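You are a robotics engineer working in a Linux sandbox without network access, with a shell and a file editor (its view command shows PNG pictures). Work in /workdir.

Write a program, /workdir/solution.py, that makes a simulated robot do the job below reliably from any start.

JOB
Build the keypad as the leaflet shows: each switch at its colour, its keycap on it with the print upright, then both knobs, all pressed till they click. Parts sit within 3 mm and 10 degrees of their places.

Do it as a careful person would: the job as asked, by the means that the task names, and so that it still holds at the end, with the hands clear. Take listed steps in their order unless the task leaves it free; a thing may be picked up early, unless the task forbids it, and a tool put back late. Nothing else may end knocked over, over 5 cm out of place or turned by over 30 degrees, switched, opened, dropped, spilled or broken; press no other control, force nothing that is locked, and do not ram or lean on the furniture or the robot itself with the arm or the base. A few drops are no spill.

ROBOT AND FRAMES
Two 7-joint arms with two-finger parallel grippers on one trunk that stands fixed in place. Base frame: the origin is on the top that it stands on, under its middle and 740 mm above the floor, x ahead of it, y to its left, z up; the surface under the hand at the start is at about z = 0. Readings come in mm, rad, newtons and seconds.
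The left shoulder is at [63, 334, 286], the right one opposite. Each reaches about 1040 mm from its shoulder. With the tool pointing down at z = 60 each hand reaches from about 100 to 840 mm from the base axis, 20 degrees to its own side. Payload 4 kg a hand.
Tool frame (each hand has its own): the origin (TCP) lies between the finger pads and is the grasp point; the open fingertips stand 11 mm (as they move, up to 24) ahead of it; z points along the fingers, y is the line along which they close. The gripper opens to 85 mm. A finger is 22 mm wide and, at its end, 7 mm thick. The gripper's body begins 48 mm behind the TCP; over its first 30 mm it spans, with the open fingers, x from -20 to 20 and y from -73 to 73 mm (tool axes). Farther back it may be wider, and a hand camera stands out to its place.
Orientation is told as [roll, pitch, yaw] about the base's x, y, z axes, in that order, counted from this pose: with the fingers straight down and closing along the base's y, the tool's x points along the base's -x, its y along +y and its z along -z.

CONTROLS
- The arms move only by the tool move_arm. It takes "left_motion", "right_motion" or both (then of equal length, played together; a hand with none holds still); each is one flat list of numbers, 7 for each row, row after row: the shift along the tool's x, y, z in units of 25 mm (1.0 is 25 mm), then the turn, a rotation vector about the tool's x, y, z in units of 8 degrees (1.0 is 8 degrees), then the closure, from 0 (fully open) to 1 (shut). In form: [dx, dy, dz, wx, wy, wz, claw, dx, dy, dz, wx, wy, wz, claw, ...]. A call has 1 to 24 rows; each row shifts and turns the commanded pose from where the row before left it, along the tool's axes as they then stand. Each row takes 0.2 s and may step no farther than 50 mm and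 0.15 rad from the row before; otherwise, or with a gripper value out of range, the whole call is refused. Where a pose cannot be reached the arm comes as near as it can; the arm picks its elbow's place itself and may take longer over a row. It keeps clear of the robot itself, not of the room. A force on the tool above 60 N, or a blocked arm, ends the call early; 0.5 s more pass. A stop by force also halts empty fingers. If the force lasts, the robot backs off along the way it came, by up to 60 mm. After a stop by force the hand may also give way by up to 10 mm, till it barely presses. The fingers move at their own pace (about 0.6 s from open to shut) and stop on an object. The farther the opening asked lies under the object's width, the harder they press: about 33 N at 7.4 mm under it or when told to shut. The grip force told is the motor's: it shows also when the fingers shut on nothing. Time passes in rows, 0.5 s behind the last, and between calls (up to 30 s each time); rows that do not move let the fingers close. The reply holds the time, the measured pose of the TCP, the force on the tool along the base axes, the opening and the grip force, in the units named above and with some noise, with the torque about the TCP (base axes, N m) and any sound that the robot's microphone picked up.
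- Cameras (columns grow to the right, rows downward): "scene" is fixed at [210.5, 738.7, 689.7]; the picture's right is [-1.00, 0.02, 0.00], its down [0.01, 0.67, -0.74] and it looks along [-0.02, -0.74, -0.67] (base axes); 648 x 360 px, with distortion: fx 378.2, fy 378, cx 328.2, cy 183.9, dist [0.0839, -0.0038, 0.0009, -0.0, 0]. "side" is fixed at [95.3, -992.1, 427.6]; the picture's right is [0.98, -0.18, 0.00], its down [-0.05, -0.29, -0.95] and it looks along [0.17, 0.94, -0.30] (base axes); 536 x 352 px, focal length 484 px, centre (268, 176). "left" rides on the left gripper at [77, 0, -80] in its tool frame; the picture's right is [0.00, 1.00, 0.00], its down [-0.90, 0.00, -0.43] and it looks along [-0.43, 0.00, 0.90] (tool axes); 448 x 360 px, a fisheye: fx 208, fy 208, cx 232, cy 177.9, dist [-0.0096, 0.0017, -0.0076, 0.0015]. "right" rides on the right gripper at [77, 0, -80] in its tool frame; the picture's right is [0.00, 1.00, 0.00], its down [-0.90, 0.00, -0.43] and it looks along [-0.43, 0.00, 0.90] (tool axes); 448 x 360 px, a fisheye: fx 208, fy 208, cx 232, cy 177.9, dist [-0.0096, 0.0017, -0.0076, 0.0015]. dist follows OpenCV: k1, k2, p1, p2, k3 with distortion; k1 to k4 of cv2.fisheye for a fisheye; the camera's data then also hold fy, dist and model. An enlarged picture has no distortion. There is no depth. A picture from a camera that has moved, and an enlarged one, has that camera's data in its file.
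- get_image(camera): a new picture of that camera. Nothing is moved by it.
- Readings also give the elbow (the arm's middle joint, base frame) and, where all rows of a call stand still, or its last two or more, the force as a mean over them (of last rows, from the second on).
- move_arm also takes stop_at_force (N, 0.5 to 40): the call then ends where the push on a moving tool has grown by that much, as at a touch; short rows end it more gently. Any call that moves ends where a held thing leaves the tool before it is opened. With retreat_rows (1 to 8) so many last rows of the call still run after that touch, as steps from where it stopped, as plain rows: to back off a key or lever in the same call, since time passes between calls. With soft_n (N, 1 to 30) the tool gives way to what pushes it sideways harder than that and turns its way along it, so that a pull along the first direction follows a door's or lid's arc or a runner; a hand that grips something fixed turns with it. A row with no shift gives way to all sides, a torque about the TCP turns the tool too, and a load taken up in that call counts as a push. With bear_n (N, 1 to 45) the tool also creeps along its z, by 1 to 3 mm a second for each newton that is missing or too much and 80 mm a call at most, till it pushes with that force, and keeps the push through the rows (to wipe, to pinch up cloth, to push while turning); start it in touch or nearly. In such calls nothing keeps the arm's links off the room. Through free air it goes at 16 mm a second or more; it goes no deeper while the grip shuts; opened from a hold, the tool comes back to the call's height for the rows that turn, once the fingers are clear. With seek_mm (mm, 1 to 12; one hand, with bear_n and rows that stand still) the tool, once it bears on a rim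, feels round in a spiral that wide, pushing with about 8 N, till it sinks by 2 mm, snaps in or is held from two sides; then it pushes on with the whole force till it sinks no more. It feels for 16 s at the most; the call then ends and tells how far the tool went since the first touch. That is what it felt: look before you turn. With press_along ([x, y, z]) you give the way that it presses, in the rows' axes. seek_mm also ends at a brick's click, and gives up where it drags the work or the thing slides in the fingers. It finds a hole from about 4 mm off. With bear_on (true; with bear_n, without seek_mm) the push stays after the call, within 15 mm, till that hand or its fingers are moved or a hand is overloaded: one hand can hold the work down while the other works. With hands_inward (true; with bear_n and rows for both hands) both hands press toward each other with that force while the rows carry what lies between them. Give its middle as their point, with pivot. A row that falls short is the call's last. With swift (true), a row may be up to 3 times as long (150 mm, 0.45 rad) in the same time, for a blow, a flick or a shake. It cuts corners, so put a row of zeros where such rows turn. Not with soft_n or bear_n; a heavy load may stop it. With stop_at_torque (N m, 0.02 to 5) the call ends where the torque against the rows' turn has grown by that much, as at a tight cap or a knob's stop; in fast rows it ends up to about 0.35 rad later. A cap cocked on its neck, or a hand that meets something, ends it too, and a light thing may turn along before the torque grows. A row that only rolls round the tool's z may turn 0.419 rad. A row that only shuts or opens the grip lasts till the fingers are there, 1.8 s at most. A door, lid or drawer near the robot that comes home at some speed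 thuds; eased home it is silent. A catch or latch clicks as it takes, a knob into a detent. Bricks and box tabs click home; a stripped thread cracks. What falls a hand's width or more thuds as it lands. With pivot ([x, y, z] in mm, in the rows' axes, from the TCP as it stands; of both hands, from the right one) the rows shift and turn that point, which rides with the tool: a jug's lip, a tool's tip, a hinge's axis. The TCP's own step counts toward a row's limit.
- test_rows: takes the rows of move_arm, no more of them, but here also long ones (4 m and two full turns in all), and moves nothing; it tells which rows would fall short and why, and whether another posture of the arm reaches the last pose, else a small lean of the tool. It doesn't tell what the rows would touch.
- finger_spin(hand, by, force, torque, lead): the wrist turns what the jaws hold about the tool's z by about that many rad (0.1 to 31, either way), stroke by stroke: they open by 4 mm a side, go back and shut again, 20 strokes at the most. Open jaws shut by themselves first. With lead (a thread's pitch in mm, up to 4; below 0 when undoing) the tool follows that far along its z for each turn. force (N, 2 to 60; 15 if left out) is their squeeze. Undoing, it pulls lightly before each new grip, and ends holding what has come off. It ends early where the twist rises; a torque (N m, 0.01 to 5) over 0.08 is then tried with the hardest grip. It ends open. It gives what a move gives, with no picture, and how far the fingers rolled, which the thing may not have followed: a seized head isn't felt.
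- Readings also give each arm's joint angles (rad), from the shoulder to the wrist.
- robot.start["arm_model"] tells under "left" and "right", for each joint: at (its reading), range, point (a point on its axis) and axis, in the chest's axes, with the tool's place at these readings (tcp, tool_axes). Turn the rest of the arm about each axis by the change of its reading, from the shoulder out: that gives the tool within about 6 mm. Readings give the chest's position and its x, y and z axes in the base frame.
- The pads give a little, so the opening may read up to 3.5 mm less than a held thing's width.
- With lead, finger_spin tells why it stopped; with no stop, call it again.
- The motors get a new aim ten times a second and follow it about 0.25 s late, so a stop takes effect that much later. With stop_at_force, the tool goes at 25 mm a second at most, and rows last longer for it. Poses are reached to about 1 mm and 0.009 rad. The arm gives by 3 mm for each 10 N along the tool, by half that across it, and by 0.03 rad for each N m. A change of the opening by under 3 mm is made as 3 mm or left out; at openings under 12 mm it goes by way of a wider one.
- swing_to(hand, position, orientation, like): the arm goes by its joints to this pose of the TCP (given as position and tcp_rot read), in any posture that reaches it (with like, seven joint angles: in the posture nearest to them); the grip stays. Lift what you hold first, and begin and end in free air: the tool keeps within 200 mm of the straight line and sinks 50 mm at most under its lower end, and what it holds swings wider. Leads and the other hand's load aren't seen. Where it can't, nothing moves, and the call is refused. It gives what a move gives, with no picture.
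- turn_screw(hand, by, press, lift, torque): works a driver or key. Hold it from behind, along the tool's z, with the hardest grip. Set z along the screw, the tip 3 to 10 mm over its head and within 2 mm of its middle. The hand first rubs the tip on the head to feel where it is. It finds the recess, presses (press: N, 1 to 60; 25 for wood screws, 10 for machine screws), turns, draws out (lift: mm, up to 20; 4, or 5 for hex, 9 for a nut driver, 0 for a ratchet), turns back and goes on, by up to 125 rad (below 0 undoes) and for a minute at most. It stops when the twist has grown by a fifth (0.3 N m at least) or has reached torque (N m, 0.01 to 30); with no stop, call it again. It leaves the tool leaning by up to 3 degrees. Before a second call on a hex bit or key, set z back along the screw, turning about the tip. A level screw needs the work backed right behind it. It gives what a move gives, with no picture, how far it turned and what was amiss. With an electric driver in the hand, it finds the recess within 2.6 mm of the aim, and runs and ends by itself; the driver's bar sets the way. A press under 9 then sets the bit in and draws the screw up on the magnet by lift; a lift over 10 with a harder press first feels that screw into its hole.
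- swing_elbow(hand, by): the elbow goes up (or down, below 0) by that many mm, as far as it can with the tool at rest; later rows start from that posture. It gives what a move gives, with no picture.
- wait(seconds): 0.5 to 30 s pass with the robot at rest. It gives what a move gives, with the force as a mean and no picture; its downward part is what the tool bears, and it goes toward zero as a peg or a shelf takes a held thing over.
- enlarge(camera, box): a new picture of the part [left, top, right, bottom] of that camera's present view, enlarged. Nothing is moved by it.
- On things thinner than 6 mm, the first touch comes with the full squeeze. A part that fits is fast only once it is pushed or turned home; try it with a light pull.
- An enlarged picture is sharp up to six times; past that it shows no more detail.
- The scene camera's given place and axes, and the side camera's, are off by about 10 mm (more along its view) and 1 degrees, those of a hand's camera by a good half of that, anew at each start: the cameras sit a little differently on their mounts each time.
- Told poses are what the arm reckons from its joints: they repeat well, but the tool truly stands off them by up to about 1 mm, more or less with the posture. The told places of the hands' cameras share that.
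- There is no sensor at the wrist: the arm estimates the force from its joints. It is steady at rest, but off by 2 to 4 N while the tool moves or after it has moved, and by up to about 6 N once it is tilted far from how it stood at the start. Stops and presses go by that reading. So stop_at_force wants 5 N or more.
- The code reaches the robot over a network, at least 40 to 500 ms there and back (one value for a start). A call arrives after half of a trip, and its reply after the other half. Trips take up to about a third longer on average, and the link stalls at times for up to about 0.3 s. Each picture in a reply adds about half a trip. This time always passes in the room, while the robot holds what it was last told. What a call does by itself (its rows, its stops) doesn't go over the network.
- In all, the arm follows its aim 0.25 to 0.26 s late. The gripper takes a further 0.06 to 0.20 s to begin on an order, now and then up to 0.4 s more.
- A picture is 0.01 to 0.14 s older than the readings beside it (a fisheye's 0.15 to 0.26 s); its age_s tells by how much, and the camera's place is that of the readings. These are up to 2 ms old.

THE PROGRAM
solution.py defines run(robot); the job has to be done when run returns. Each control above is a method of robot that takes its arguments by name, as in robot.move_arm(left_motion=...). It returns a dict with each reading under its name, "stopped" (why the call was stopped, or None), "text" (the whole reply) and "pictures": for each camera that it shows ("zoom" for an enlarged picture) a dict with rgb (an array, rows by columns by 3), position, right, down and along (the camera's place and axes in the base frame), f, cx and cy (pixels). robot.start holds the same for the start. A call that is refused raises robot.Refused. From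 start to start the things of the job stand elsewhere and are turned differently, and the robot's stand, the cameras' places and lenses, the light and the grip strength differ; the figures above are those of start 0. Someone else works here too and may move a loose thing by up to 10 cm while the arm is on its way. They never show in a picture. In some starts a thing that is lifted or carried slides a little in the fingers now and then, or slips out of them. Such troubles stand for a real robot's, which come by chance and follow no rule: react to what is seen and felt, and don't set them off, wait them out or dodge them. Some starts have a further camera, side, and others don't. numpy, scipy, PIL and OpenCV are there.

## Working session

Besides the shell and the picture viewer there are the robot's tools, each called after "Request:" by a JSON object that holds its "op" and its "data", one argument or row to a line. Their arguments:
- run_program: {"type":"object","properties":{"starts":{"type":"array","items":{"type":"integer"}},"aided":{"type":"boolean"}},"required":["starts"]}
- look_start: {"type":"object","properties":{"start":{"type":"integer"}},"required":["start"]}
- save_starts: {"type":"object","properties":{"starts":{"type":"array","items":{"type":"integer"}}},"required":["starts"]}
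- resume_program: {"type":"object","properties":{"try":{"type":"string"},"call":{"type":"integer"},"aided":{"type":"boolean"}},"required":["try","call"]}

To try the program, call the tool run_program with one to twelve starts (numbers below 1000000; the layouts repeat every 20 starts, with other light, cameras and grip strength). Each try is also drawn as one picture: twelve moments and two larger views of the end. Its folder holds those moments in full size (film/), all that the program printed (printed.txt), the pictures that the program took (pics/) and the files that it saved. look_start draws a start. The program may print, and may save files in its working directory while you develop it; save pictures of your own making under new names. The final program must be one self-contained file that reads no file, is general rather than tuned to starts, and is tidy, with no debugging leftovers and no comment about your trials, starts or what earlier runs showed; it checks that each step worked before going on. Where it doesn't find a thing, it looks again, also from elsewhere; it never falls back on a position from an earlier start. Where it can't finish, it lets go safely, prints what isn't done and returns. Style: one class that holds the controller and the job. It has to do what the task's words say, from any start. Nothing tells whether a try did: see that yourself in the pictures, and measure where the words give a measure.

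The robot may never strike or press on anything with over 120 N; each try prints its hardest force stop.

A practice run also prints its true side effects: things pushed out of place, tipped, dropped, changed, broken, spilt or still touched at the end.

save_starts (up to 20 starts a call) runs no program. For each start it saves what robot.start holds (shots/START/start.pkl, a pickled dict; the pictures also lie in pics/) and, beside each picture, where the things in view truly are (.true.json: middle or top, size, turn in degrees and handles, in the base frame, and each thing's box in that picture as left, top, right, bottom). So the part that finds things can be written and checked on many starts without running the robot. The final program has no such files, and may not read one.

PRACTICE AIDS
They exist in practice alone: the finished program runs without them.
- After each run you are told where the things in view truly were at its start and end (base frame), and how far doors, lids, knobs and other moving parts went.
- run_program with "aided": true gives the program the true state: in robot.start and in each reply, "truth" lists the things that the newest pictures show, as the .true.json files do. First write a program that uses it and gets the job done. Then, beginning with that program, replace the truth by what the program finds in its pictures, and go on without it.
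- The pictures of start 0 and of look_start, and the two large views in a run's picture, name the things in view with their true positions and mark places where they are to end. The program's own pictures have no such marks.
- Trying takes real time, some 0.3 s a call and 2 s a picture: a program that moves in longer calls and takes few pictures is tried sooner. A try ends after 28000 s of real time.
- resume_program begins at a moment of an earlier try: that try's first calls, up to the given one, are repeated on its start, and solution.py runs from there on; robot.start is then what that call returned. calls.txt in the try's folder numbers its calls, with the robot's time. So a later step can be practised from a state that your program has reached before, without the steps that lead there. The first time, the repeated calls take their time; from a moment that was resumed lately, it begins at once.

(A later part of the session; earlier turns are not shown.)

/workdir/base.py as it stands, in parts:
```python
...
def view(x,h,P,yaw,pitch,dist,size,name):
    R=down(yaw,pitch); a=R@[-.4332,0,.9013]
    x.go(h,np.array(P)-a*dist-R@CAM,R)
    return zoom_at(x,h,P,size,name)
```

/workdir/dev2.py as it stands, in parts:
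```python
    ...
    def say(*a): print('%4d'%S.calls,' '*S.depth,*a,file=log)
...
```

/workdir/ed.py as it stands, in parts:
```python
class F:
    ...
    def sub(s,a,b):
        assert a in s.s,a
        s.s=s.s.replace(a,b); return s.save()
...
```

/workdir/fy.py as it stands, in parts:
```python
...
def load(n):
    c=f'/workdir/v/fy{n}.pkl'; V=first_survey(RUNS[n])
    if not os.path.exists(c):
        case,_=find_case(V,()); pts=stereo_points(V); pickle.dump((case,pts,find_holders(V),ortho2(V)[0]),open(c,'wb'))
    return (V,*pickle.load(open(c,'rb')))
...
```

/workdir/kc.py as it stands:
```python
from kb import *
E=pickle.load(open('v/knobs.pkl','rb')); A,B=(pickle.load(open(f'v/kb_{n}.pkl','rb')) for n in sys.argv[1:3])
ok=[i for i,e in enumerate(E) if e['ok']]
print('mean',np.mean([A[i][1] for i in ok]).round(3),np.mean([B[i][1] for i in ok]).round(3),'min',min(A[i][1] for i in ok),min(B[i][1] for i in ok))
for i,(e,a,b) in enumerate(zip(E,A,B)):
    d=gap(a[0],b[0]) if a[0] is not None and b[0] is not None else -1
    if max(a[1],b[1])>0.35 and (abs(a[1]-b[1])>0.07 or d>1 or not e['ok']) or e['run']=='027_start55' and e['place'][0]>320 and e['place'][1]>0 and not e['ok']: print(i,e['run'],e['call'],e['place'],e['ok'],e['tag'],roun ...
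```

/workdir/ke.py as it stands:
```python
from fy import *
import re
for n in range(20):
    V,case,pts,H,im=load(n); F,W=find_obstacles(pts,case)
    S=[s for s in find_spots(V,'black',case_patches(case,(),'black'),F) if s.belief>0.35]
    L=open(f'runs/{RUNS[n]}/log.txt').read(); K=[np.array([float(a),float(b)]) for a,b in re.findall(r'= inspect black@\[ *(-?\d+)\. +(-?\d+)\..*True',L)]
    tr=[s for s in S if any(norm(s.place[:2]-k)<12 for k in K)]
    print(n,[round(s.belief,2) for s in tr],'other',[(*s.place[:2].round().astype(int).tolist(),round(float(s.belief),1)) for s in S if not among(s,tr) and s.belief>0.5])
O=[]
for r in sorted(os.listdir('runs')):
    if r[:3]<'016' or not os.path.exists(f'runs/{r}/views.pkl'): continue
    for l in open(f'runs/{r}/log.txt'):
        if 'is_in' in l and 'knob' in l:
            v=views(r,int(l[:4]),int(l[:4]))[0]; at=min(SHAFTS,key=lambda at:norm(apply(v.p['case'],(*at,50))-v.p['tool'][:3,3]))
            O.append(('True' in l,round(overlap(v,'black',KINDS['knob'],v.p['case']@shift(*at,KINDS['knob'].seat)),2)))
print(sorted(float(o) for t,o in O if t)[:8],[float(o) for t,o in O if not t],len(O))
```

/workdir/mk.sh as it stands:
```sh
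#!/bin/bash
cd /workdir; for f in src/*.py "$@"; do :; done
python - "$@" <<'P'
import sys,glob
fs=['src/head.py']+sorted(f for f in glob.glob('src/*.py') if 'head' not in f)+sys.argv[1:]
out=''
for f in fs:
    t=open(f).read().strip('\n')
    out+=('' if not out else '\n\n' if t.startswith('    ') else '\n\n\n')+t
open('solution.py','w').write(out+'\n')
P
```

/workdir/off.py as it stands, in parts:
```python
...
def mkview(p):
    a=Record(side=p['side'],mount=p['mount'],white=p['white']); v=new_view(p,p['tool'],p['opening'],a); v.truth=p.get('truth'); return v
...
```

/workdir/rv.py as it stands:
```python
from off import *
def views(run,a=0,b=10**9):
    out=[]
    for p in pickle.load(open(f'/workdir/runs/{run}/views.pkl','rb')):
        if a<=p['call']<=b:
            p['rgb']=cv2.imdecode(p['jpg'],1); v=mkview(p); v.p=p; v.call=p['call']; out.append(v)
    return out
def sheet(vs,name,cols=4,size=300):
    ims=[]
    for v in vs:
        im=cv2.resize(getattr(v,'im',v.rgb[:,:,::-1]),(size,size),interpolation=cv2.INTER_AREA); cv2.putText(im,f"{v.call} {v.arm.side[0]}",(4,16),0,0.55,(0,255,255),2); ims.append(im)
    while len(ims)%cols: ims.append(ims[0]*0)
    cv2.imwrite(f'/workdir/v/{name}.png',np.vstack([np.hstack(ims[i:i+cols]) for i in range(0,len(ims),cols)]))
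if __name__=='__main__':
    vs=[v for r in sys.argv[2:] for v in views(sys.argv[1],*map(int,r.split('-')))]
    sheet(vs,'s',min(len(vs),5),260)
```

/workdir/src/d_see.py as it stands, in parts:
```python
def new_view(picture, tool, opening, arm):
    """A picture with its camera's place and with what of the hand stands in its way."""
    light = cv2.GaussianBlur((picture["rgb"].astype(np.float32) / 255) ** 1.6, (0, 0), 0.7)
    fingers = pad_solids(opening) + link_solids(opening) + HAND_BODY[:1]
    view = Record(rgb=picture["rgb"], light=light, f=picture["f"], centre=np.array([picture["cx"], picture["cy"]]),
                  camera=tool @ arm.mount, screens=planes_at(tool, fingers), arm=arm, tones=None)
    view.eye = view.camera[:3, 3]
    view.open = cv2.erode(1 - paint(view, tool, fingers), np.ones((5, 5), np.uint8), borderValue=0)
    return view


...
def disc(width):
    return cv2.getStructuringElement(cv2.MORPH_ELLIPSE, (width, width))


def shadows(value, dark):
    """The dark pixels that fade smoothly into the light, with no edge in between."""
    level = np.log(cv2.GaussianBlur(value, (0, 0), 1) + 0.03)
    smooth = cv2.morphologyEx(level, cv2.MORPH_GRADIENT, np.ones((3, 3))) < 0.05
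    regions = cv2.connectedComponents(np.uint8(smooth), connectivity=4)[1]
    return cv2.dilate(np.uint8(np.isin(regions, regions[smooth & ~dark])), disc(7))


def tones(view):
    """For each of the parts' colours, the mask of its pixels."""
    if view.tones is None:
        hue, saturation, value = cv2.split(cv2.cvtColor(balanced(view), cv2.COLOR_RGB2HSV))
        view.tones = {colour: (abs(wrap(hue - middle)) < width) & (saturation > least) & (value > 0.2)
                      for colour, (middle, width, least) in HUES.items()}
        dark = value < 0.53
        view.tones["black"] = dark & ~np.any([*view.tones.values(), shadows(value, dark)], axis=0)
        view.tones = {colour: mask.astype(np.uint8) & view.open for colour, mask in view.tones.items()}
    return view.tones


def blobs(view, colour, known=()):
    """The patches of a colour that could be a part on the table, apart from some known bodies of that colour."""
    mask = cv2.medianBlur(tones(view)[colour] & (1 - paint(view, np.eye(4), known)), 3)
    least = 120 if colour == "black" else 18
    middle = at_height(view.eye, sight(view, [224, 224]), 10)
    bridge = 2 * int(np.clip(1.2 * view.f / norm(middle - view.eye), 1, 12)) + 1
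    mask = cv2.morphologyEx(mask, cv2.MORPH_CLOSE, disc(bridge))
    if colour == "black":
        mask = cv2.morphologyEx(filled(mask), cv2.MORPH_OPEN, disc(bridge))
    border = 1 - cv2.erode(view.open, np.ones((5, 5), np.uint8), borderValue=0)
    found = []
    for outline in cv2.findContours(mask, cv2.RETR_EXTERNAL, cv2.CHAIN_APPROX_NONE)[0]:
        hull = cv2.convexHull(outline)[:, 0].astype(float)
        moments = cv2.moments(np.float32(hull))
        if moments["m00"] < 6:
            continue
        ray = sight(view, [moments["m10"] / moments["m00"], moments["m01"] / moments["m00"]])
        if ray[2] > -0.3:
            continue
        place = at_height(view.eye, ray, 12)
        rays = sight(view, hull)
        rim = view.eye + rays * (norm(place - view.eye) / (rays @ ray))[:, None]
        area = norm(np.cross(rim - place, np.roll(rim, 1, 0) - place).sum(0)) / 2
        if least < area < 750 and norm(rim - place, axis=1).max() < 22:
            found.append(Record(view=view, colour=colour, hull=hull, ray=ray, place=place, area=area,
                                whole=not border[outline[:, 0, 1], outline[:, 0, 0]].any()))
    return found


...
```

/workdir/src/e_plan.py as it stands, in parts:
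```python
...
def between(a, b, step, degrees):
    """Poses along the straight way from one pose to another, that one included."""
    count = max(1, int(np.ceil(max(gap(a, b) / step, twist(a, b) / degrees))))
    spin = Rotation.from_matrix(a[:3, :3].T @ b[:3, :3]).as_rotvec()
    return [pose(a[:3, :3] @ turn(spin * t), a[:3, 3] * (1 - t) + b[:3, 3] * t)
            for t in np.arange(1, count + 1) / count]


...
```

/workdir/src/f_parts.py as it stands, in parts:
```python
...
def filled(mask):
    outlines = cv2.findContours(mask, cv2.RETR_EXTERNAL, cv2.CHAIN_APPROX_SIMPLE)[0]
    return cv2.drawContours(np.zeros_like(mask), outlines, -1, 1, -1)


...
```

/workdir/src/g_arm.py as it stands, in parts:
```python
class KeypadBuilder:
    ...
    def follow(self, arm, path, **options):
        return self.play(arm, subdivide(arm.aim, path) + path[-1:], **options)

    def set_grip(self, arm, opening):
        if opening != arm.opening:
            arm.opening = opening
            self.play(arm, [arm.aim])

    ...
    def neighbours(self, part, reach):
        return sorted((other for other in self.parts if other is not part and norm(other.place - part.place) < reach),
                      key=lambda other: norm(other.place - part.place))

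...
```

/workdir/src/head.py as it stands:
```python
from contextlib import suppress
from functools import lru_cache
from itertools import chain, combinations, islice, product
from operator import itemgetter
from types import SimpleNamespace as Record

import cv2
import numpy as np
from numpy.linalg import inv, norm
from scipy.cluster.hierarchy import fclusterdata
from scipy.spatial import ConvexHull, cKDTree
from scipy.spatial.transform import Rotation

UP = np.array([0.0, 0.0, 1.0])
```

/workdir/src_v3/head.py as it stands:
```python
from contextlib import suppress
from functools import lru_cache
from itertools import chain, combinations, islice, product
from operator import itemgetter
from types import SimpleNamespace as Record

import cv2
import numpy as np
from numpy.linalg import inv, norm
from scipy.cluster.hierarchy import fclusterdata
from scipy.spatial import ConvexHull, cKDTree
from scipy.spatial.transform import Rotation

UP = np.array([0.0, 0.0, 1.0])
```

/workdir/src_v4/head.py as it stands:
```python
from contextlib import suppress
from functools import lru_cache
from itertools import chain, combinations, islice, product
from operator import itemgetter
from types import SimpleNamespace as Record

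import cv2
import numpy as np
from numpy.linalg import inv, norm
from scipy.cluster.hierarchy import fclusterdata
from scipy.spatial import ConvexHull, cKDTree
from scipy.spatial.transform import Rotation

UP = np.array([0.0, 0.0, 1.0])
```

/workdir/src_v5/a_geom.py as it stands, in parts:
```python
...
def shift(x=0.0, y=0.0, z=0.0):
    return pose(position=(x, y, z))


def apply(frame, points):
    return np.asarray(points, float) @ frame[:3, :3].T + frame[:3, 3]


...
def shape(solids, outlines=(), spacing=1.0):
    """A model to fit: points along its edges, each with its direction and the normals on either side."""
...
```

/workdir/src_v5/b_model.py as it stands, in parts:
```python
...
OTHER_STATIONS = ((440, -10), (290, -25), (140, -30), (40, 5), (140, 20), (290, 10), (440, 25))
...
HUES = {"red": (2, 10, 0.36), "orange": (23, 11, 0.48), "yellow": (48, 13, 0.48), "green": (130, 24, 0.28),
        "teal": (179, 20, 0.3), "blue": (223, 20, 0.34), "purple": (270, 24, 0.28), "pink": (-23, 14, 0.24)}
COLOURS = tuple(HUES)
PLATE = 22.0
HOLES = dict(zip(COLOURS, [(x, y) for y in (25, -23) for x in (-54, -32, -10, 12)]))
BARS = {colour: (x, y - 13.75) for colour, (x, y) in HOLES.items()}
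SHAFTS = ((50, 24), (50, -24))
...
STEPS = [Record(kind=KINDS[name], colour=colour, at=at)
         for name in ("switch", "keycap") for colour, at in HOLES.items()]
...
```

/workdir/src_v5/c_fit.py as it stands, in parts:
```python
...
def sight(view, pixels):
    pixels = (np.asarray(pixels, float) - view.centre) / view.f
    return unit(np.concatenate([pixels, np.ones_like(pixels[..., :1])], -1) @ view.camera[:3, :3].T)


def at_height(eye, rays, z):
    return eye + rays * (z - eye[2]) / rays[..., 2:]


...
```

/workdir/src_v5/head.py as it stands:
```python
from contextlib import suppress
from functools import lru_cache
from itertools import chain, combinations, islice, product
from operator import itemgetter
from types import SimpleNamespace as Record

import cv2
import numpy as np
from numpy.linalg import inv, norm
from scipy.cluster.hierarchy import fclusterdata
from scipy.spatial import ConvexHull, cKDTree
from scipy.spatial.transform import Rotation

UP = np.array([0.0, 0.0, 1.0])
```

```bash
cd /workdir && python - <<'P'
from ed import F
d=F('d_see.py')
d.sub('''    view.eye = view.camera[:3, 3]
''','''    view.eye = view.camera[:3, 3]
    view.scale = view.f / norm(at_height(view.eye, sight(view, [224, 224]), 10) - view.eye)
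''')
d.sub('''    """A picture with its camera's place and with what of the hand stands in its way."""''','''    """A picture with its camera's place, its pixels per mm on the table, and what of the hand stands in its way."""''')
d.sub('''        dark = value < 0.53
        view.tones["black"] = dark & ~np.any([*view.tones.values(), shadows(value, dark)], axis=0)
''','''        view.tones["black"] = (value < BLACK) & ~np.any(list(view.tones.values()), axis=0)
        if view.scale > CLOSE:
            view.tones["black"] &= shadows(value) == 0
''')
d.sub('def shadows(value, dark):','def shadows(value):').sub('regions[smooth & ~dark]','regions[smooth & (value > BLACK)]')
d.sub('''    """The dark pixels that fade smoothly into the light, with no edge in between."""''','''    """The mask of the pixels that fade smoothly into the light, with no edge in between."""''')
d.sub('''    middle = at_height(view.eye, sight(view, [224, 224]), 10)
    bridge = 2 * int(np.clip(1.2 * view.f / norm(middle - view.eye), 1, 12)) + 1
    mask = cv2.morphologyEx(mask, cv2.MORPH_CLOSE, disc(bridge))
    if colour == "black":
        mask = cv2.morphologyEx(filled(mask), cv2.MORPH_OPEN, disc(bridge))
''','''    bridge = disc(2 * int(np.clip(1.2 * view.scale, 1, 12)) + 1)
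    mask = cv2.morphologyEx(mask, cv2.MORPH_CLOSE, bridge)
    if colour == "black" and view.scale > CLOSE:
        mask = cv2.morphologyEx(filled(mask), cv2.MORPH_OPEN, bridge)
''')
b=F('b_model.py')
b.sub('''COLOURS = tuple(HUES)
''','''COLOURS = tuple(HUES)
BLACK = 0.53  # the greatest brightness of a knob, beside that of the table
CLOSE = 2.8  # pixels per mm from which on a picture tells a shadow from an edge
''')
P
grep -n "def at_height" -A5 src/*.py; python ke.py | sed 's/np.float64//g'; python kb.py new2; python kc.py new new2 | grep -v "027_start55\|018_start35"; python - <<'P'
from kb import *
E=pickle.load(open('v/knobs.pkl','rb')); s=[]
for e in E:
    for p in e['ps']: p['rgb']=cv2.imdecode(p['jpg'],1); s.append(mkview(p).scale)
print(np.percentile(s,[0,5,50,100]))
from fy import load
print(np.percentile([v.scale for v in load(3)[0]],[0,50,100]))
P
```

```text
src/c_fit.py:13:def at_height(eye, rays, z):
src/c_fit.py-14-    return eye + rays * (z - eye[2]) / rays[..., 2:]
src/c_fit.py-15-
src/c_fit.py-16-
src/c_fit.py-17-def sample(image, pixels):
src/c_fit.py-18-    pixels = np.asarray(pixels, np.float32)
0 [(1.0), (1.0)] other [(404, -486, 0.6), (405, -549, 1.0)]
1 [(1.0), (1.0)] other []
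2 [(1.0), (1.0)] other [(355, -347, 0.8), (239, -796, 1.0)]
3 [1, (1.0)] other [(454, -500, 0.8)]
4 [(1.0), (0.6)] other [(453, -438, 0.6), (726, 1179, 0.7)]
5 [(0.88), (0.86)] other [(991, 149, 0.7), (1051, 153, 0.6)]
6 [(1.0), (1.0)] other [(454, -448, 0.7)]
7 [(1.0), (1.0)] other [(453, -350, 0.7)]
8 [(1.0), (1.0)] other []
9 [(1.0), (1.0)] other []
10 [(0.75), (0.75)] other []
11 [(1.0), (0.56)] other []
12 [(1.0), (1.0)] other [(406, -448, 0.6)]
13 [(1.0), (0.8)] other [(454, -501, 1.0)]
14 [(1.0), (0.89)] other []
15 [(0.83), (0.8)] other []
16 [1, (1.0)] other []
17 [(1.0), (1.0)] other [(455, -450, 0.8)]
18 [(1.0), (1.0)] other [(456, -547, 1.0)]
19 [(1.0), 1] other [(456, -450, 0.7)]
[0.63, 0.67, 0.84, 0.84, 0.84, 0.85, 0.86, 0.87] [] 94
163 97
mean 0.879 0.879 min 0.7403438621467161 0.7403438621467161
[ 0.21  0.74  3.91 10.1 ]
[0.21 0.77 1.4 ]
```

```bash
cd /workdir && python - <<'P'
from kb import *
E=pickle.load(open('v/knobs.pkl','rb')); s=[]
for e in E:
    if e['ok'] or e['run']=='027_start55' and abs(e['place'][0]-326)<3:
        for p in e['ps']: p['rgb']=cv2.imdecode(p['jpg'],1); v=mkview(p); s.append((v.scale,v.f,*v.centre,*v.rgb.shape[:2]))
s=np.array(s); print(np.percentile(s[:,0],[0,2,5,25,50,100])); print(s[s[:,0].argsort()[:3]])
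from fy import load
print(np.percentile([v.scale for n in (0,3,5,9) for v in load(n)[0]],[0,50,100]))
P
```

```text
[3.03 3.15 3.29 3.61 4.9  6.07]
[[  3.03 527.7  -73.2  623.   448.   448.  ]
 [  3.1  518.   -68.3  602.9  448.   448.  ]
 [  3.11 531.7  -73.5  609.7  448.   448.  ]]
[0.21 0.77 1.42]
```

```bash
cd /workdir && python - <<'P'
from ed import F
F('b_model.py').sub('CLOSE = 2.8 ','CLOSE = 2.2 ')
g=F('g_arm.py')
g.sub('''            if colour == "black":
                spots = [spot for spot in spots if spot.belief > 0.5 and not self.neighbours(spot, 19)]
            self.parts += [spot for spot in spots if spot.belief > 0.2 or stations is OTHER_STATIONS]
''','''            least = (0.5 if colour == "black" else 0.2) - 0.2 * (stations is OTHER_STATIONS)
            self.parts += [spot for spot in spots
                           if spot.belief > least and not (colour == "black" and self.neighbours(spot, 19))]
''')
P
diff dev.py dev2.py; sed -n '/^KINDS/,$p' src/b_model.py
```

```text
68a69,77
>     rng=np.random.default_rng(int(abs(robot.start['left_position'][0])*10)); feel0=k.feel; dropped=set()
>     def feel(arm,goal,force=7,step=2.0):
>         if step==1.0 and arm.load and (key:=(arm.load.part.colour,arm.load.part.kind.name)) not in dropped:
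>             dropped.add(key)
>             if rng.random()<0.5:
>                 d=rng.normal(0,1,2)*rng.choice([2,8,20]); say('DROP',*d.round(1))
>                 k.follow(arm,[shift(0,0,rng.uniform(8,40))@arm.aim]); k.follow(arm,[shift(*d)@arm.aim]); k.set_grip(arm,30); k.follow(arm,[shift(z=25)@arm.aim]); k.set_grip(arm,0); k.follow(arm,[arm.aim]); return 9
>         return feel0(arm,goal,force,step)
>     k.feel=feel
KINDS = {
    "switch": Record(name="switch", model=SWITCH, hull=solid(SWITCH.corners), tinted=SWITCH.solids[:4],
                     seat=13.7, hover=11, loose=3.2, tips=(10.5, 11.6), waist=8.8, period=90, spins=range(0, 360, 90),
                     rests={0: 4, 39: 6, 76: 15, 104: 15, 138: 8}),
    "keycap": Record(name="keycap", model=CAP, hull=CAP.solids[0], tinted=CAP.solids,
                     seat=28.4, hover=8, loose=3.2, tips=(2.7, 4.2, 5.7), waist=3.0, period=90, spins=[0],
                     rests={0: 30, 100: 12, 180: 25}),
    "knob": Record(name="knob", model=KNOB, hull=solid(circle(10, 0, sides=12), circle(10, 16.5, sides=12)),
                   tinted=KNOB.solids, seat=25.0, hover=13, loose=4.5, tips=(5.0, 8.0), waist=8.2, period=30,
                   spins=range(0, 360, 30), rests={0: 25, 90: 15, 180: 25})}
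STEPS = [Record(kind=KINDS[name], colour=colour, at=at)
         for name in ("switch", "keycap") for colour, at in HOLES.items()]
STEPS += [Record(kind=KINDS["knob"], colour="black", at=at) for at in SHAFTS]
ANY_PART = solid(circle(15, 0, sides=8), circle(15, 28, sides=8))


def new_part(colour, place, belief):
    return Record(colour=colour, place=place, belief=belief, kind=None, frame=None, tried=[], landed=[])


def among(thing, things):
    return any(thing is other for other in things)


def moved(body, frame):
    return solid(apply(frame, body.corners))


@lru_cache(maxsize=4)
def assembly(seated):
    """The model of the case with some parts on it, each given by the name of its kind and its place."""
    solids = [moved(body, shift(*at, KINDS[name].seat)) for name, at in seated
              for body in KINDS[name].tinted[:2 if name == "switch" and ("keycap", at) in seated else None]]
    outlines = [square(7.05, 7.05, PLATE, at) for at in HOLES.values() if ("switch", at) not in seated]
    outlines += [square(7, 2.25, PLATE, at) for at in BARS.values()] + [rounded(75, 48, 6, PLATE)]
    return shape(solids, outlines, spacing=2.5)
```

```bash
cd /workdir && python - <<'P'
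s=open('dev2.py').read()
a=s.index("    rng=np.random"); b=s.index("    k.feel=feel\n")
s=s[:a]+'''    rng=np.random.default_rng(int(abs(robot.start['left_position'][0])*10)); feel0=k.feel; count={}
    STEPS[:]=STEPS[-2:]
    def feel(arm,goal,force=7,step=2.0):
        if step==1.0 and arm.load and count.setdefault(len(k.seated),0)<3:
            count[len(k.seated)]+=1
            d=[(rng.uniform(-60,60),rng.choice([-1,1])*rng.uniform(47,58)),(rng.uniform(74,85),rng.uniform(-35,35))][int(rng.random()<0.3)]; say('DROP',*np.round(d))
            k.follow(arm,[shift(0,0,rng.uniform(3,20))@arm.aim]); T=arm.aim.copy(); T[:2,3]=apply(k.case,(*d,0))[:2]; k.follow(arm,[T]); k.set_grip(arm,30); k.follow(arm,[shift(z=25)@arm.aim]); k.set_grip(arm,0); k.follow(arm,[arm.aim]); return 9
        return feel0(arm,goal,force,step)
'''+s[b:]
open('dev3.py','w').write(s)
P
./mk.sh dev3.py; awk 'length>120' src/*.py; python -c "import solution"
```

```text
(no output)
```

Request:
{"op": "run_program", "data": {
  "starts": [55,28,24,33]
}}

```text
start 55: the program ran to its end; ended at 1560 s after 1483 calls; force stops 0; side effects: none; picture: runs/028_start55/film.png
truly, at the start (base frame, mm): keypad case middle [272.0, 123.0, 18.0], turned -93.0 degrees; red key switch middle [451.0, 332.0, 9.0], turned -58.0 degrees; red keycap middle [464.0, -67.0, 5.0], turned -179.0 degrees; orange key switch middle [293.0, 298.0, 18.0], turned -90.0 degrees; orange keycap middle [293.0, -58.0, 11.0], turned -4.0 degrees; yellow key switch middle [415.0, 166.0, 9.0], turned 51.0 degrees; yellow keycap middle [423.0, -5.0, 5.0], turned 180.0 degrees; green key switch middle [192.0, 308.0, 9.0], turned -144.0 degrees; green keycap middle [221.0, -167.0, 5.0], turned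 85.0 degrees; teal key switch middle [307.0, 233.0, 12.0], turned 105.0 degrees; teal keycap middle [189.0, 81.0, 5.0], turned -80.0 degrees; blue key switch middle [471.0, 218.0, 9.0], turned 6.0 degrees; blue keycap middle [362.0, -171.0, 8.0], turned -145.0 degrees; purple key switch middle [320.0, 332.0, 13.0], turned -123.0 degrees; purple keycap middle [293.0, -102.0, 11.0], turned -2.0 degrees; pink key switch middle [414.0, 289.0, 9.0], turned 90.0 degrees
truly, at the end (base frame, mm): keypad case middle [272.0, 123.0, 18.0], turned -93.0 degrees; red key switch middle [451.0, 332.0, 9.0], turned -58.0 degrees; red keycap middle [464.0, -67.0, 5.0], turned -179.0 degrees; orange key switch middle [293.0, 298.0, 18.0], turned -90.0 degrees; orange keycap middle [293.0, -58.0, 11.0], turned -4.0 degrees; yellow key switch middle [415.0, 166.0, 9.0], turned 51.0 degrees; yellow keycap middle [423.0, -5.0, 5.0], turned 180.0 degrees; green key switch middle [192.0, 308.0, 9.0], turned -144.0 degrees; green keycap middle [221.0, -167.0, 5.0], turned 85.0 degrees; teal key switch middle [307.0, 233.0, 12.0], turned 105.0 degrees; teal keycap middle [177.0, 74.0, 5.0], turned -84.0 degrees; blue key switch middle [471.0, 218.0, 9.0], turned 6.0 degrees; blue keycap middle [362.0, -171.0, 8.0], turned -145.0 degrees; purple key switch middle [320.0, 332.0, 13.0], turned -123.0 degrees; purple keycap middle [293.0, -102.0, 11.0], turned -2.0 degrees; pink key switch middle [414.0, 289.0, 9.0], turned 90.0 degrees
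undone [] calls 1483 real 1621
cpu 147

start 28: the program ran to its end; ended at 722 s after 889 calls; force stops 0; side effects: none; picture: runs/028_start28/film.png
truly, at the start (base frame, mm): keypad case middle [216.0, 207.0, 18.0], turned 18.0 degrees; red key switch middle [337.0, 442.0, 18.0], turned -90.0 degrees; red keycap middle [275.0, -2.0, 11.0], turned -93.0 degrees; orange key switch middle [166.0, 329.0, 9.0], turned 157.0 degrees; orange keycap middle [236.0, 46.0, 11.0], turned -10.0 degrees; yellow key switch middle [391.0, 274.0, 9.0], turned 94.0 degrees; yellow keycap middle [302.0, 82.0, 11.0], turned 145.0 degrees; green key switch middle [123.0, 453.0, 9.0], turned -66.0 degrees; green keycap middle [186.0, -124.0, 5.0], turned -33.0 degrees; teal key switch middle [313.0, 348.0, 13.0], turned -171.0 degrees; teal keycap middle [241.0, 90.0, 11.0], turned -101.0 degrees; blue key switch middle [337.0, 384.0, 18.0], turned 78.0 degrees; blue keycap middle [268.0, -134.0, 5.0], turned 172.0 degrees; purple key switch middle [198.0, 384.0, 9.0], turned 66.0 degrees; purple keycap middle [231.0, 2.0, 11.0], turned -8.0 degrees; pink key switch middle [355.0, 481.0, 13.0], turned -92.0 degrees
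truly, at the end (base frame, mm): keypad case middle [216.0, 206.0, 18.0], turned 18.0 degrees; red key switch middle [337.0, 442.0, 18.0], turned -90.0 degrees; red keycap middle [275.0, -2.0, 11.0], turned -93.0 degrees; orange key switch middle [166.0, 329.0, 9.0], turned 157.0 degrees; orange keycap middle [236.0, 46.0, 11.0], turned -10.0 degrees; yellow key switch middle [391.0, 274.0, 9.0], turned 94.0 degrees; yellow keycap middle [302.0, 82.0, 11.0], turned 145.0 degrees; green key switch middle [123.0, 453.0, 9.0], turned -66.0 degrees; green keycap middle [186.0, -124.0, 5.0], turned -33.0 degrees; teal key switch middle [313.0, 348.0, 13.0], turned -171.0 degrees; teal keycap middle [241.0, 90.0, 11.0], turned -101.0 degrees; blue key switch middle [337.0, 384.0, 18.0], turned 78.0 degrees; blue keycap middle [268.0, -134.0, 5.0], turned 172.0 degrees; purple key switch middle [198.0, 384.0, 9.0], turned 66.0 degrees; purple keycap middle [231.0, 2.0, 11.0], turned -8.0 degrees; pink key switch middle [355.0, 481.0, 13.0], turned -92.0 degrees
undone [] calls 889 real 843
cpu 69

start 24: the program ran to its end; ended at 1082 s after 1104 calls; force stops 0; side effects: none; picture: runs/028_start24/film.png
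truly, at the start (base frame, mm): keypad case middle [284.0, 80.0, 18.0], turned -176.0 degrees; red key switch middle [436.0, 251.0, 9.0], turned 14.0 degrees; red keycap middle [321.0, -124.0, 11.0], turned -155.0 degrees; orange key switch middle [161.0, 129.0, 9.0], turned 25.0 degrees; orange keycap middle [278.0, -87.0, 11.0], turned 50.0 degrees; yellow key switch middle [390.0, 186.0, 9.0], turned 61.0 degrees; yellow keycap middle [413.0, -15.0, 5.0], turned 152.0 degrees; green key switch middle [280.0, 417.0, 9.0], turned 147.0 degrees; green keycap middle [172.0, -87.0, 5.0], turned -62.0 degrees; teal key switch middle [181.0, 224.0, 9.0], turned -101.0 degrees; teal keycap middle [167.0, -40.0, 5.0], turned -151.0 degrees; blue key switch middle [392.0, 254.0, 9.0], turned 102.0 degrees; blue keycap middle [469.0, -144.0, 5.0], turned -115.0 degrees; purple key switch middle [249.0, 301.0, 9.0], turned -98.0 degrees; purple keycap middle [215.0, -73.0, 5.0], turned 5.0 degrees; pink key switch middle [450.0, 376.0, 9.0], turned 15.0 degrees
truly, at the end (base frame, mm): keypad case middle [283.0, 79.0, 18.0], turned -175.0 degrees; red key switch middle [436.0, 251.0, 9.0], turned 14.0 degrees; red keycap middle [321.0, -124.0, 11.0], turned -155.0 degrees; orange key switch middle [161.0, 129.0, 9.0], turned 25.0 degrees; orange keycap middle [278.0, -87.0, 11.0], turned 50.0 degrees; yellow key switch middle [390.0, 186.0, 9.0], turned 61.0 degrees; yellow keycap middle [413.0, -15.0, 5.0], turned 152.0 degrees; green key switch middle [280.0, 417.0, 9.0], turned 147.0 degrees; green keycap middle [172.0, -87.0, 5.0], turned -62.0 degrees; teal key switch middle [181.0, 224.0, 9.0], turned -101.0 degrees; teal keycap middle [167.0, -40.0, 5.0],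 turned -151.0 degrees; blue key switch middle [392.0, 254.0, 9.0], turned 102.0 degrees; blue keycap middle [469.0, -144.0, 5.0], turned -115.0 degrees; purple key switch middle [249.0, 301.0, 9.0], turned -98.0 degrees; purple keycap middle [215.0, -73.0, 5.0], turned 5.0 degrees; pink key switch middle [450.0, 376.0, 9.0], turned 15.0 degrees
undone [] calls 1104 real 1260
cpu 170

start 33: the program ran to its end; ended at 981 s after 1088 calls; force stops 0; side effects: none; picture: runs/028_start33/film.png
truly, at the start (base frame, mm): keypad case middle [172.0, 60.0, 18.0], turned 168.0 degrees; red key switch middle [338.0, 226.0, 18.0], turned -91.0 degrees; red keycap middle [439.0, -165.0, 5.0], turned -51.0 degrees; orange key switch middle [293.0, 169.0, 18.0], turned -124.0 degrees; orange keycap middle [227.0, -123.0, 5.0], turned -86.0 degrees; yellow key switch middle [350.0, 117.0, 13.0], turned -104.0 degrees; yellow keycap middle [403.0, -91.0, 5.0], turned 49.0 degrees; green key switch middle [122.0, 277.0, 9.0], turned -152.0 degrees; green keycap middle [128.0, -118.0, 5.0], turned 99.0 degrees; teal key switch middle [179.0, 152.0, 9.0], turned 171.0 degrees; teal keycap middle [190.0, -67.0, 5.0], turned -154.0 degrees; blue key switch middle [417.0, 138.0, 9.0], turned 107.0 degrees; blue keycap middle [419.0, -214.0, 5.0], turned 75.0 degrees; purple key switch middle [294.0, 226.0, 18.0], turned -91.0 degrees; purple keycap middle [293.0, -152.0, 11.0], turned -2.0 degrees; pink key switch middle [282.0, 363.0, 9.0], turned -175.0 degrees
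truly, at the end (base frame, mm): keypad case middle [172.0, 60.0, 18.0], turned 168.0 degrees; red key switch middle [338.0, 226.0, 18.0], turned -91.0 degrees; red keycap middle [439.0, -165.0, 5.0], turned -51.0 degrees; orange key switch middle [293.0, 169.0, 18.0], turned -124.0 degrees; orange keycap middle [227.0, -123.0, 5.0], turned -86.0 degrees; yellow key switch middle [350.0, 117.0, 13.0], turned -104.0 degrees; yellow keycap middle [403.0, -91.0, 5.0], turned 49.0 degrees; green key switch middle [122.0, 277.0, 9.0], turned -152.0 degrees; green keycap middle [128.0, -118.0, 5.0], turned 99.0 degrees; teal key switch middle [179.0, 152.0, 9.0], turned 171.0 degrees; teal keycap middle [195.0, -72.0, 5.0], turned -139.0 degrees; blue key switch middle [417.0, 138.0, 9.0], turned 107.0 degrees; blue keycap middle [419.0, -214.0, 5.0], turned 75.0 degrees; purple key switch middle [294.0, 226.0, 18.0], turned -91.0 degrees; purple keycap middle [293.0, -152.0, 11.0], turned -2.0 degrees; pink key switch middle [282.0, 363.0, 9.0], turned -175.0 degrees
undone [] calls 1088 real 1109
cpu 110
```

```bash
cd /workdir; python sm.py runs/028_start* | cut -c1-420; grep -c DROP runs/028_*/log.txt; grep -h "= inspect black\|DROP" runs/028_start55/log.txt | cut -c1-70 | tr -s ' ' | tr '\n' ';' | cut -c1-2500
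```

```text
== runs/028_start24 short 0 undone [] calls 1104 real 1260
cpu 170
   plain: 
   110 black-knob  i i L DROP -49.0 -57.0 SEC! i L45 P i L DROP 75.0 -11.0 SEC! I! S! i R DROP 79.0 34.0 SEC! i R30 P S! i R d0.4 tips! *40
   523 black-knob  i R30 P i R DROP 75.0 -13.0 SEC! i R30 P i R15 P REFUSED swing_to it found no way there; nothing moved i R DROP 80.0 -28.0 SEC! S! i R15 P i R15 P i R DROP -52.0 53.0 SEC! I! S! i R30 P i R30 P i R d1.1 tips! *40
== runs/028_start28 short 6 undone [] calls 889 real 843
cpu 69
   plain: 
   109 black-knob  i R DROP -35.0 -58.0 SEC! I! S! i R DROP 26.0 48.0 SEC! I! S! i i R DROP -59.0 49.0 SEC! i L45 P i R d1.1 *40 {heard: pop} tips! *25
   509 black-knob  i R45 P i R DROP -59.0 50.0 SEC! i i R15 P i R30 P i R DROP 76.0 -19.0 SEC! S! i R30 P i R DROP 10.0 -55.0 SEC! i R d1.1 *25
== runs/028_start33 short 0 undone [] calls 1088 real 1109
cpu 110
   plain: 
   109 black-knob  i L DROP -25.0 -48.0 SEC! I! S! i R45 P i R DROP -31.0 -56.0 SEC! i i R DROP -43.0 -51.0 SEC! i R30 P S! i R d0.8 *25
   506 black-knob  i R DROP -36.0 53.0 SEC! I! S! i i R30 P i R30 P {stopped in row 4 (right hand): SLIP} i R30 P i R DROP -57.0 -49.0 SEC! S! i R30 P i R30 P i R DROP -54.0 -52.0 SEC! I! S! i i R d1.5 *25
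== runs/028_start55 short 0 undone [] calls 1483 real 1621
cpu 147
   plain: 
   110 black-knob  i L DROP 33.0 -56.0 SEC! I! S! i i R DROP 80.0 -24.0 SEC! I! S! i i R15 P i R30 P i R DROP 20.0 -50.0 SEC! S! I! S! i i R30 P i R30 P i R d0.7 *25
   815 black-knob  i R15 P {stopped in row 2 (right hand): SLIP} REFUSED swing_to it found no way there; nothing moved i R30 P i R DROP -17.0 55.0 SEC! I! S! i R30 P i R DROP -28.0 -56.0 SEC! S! i R30 P REFUSED swing_to it found no way there; nothing moved i R30 P i R DROP 83.0 -17.0 SEC! I! S! i L30 P i L d1.1 tips! *40
runs/028_start24/log.txt:6
runs/028_start28/log.txt:6
runs/028_start33/log.txt:6
runs/028_start55/log.txt:6
 121 = inspect black@[398. 58. 8.] knob T0 -> True; 142 DROP 33.0 -56.0; 173 = inspect black@[210. 99. 12.] -> False; 267 = inspect black@[421. 123. 8.] knob T0 -> True; 293 DROP 80.0 -24.0; 309 = inspect black@[243. 44. 12.] -> False; 421 = inspect black@[211. 100. 10.] knob T86 -> True; 459 = inspect black@[148. 167. 9.] knob T86 -> True; 489 = inspect black@[376. 102. 8.] knob T0 -> True; 509 DROP 20.0 -50.0; 622 = inspect black@[201. 129. 12.] -> False; 717 = inspect black@[179. 34. 7.] knob T179 -> True; 757 = inspect black@[372. 103. 10.] knob T86 -> True; 790 = inspect black@[376. 71. 8.] knob T0 -> True; 822 = inspect black@[152. 198. 10.] knob T86 -> True; 877 = inspect black@[375. 67. 10.] knob T90 -> True; 912 = inspect black@[375. 103. 8.] knob T0 -> True; 932 DROP -17.0 55.0; 947 = inspect black@[326. 137. 32.] -> False;1040 = inspect black@[417. 115. 10.] knob T85 -> True;1079 = inspect black@[374. 104. 8.] knob T0 -> True;1099 DROP -28.0 -56.0;1201 = inspect black@[212. 134. 8.] knob T179 -> True;1243 = inspect black@[377. 102. 9.] knob T86 -> True;1280 = inspect black@[150. 164. 8.] knob T0 ->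 True;1303 DROP 83.0 -17.0;1319 = inspect black@[249. 40. 12.] -> False;1414 = inspect black@[234. -34. 10.] knob T88 -> True;1446 = inspect black@[375. 79. 8.] knob T0 -> True;
```

```bash
cd /workdir && ./mk.sh final.py && python -c "import solution" && wc -l solution.py && cat final.py && ls src && awk 'length>120' solution.py
```

```text
1832 solution.py
def run(robot):
    builder = KeypadBuilder(robot)
    try:
        builder.build()
    except RuntimeError as trouble:
        print(f"Gave up: {trouble}.")
    for step in STEPS:
        if not among(step, builder.done):
            print(f"Not done: the {step.colour} {step.kind.name} is not clicked home.")
a_geom.py
b_model.py
c_fit.py
d_see.py
e_plan.py
f_find.py
f_parts.py
f_plan.py
g_arm.py
h_job.py
head.py
```

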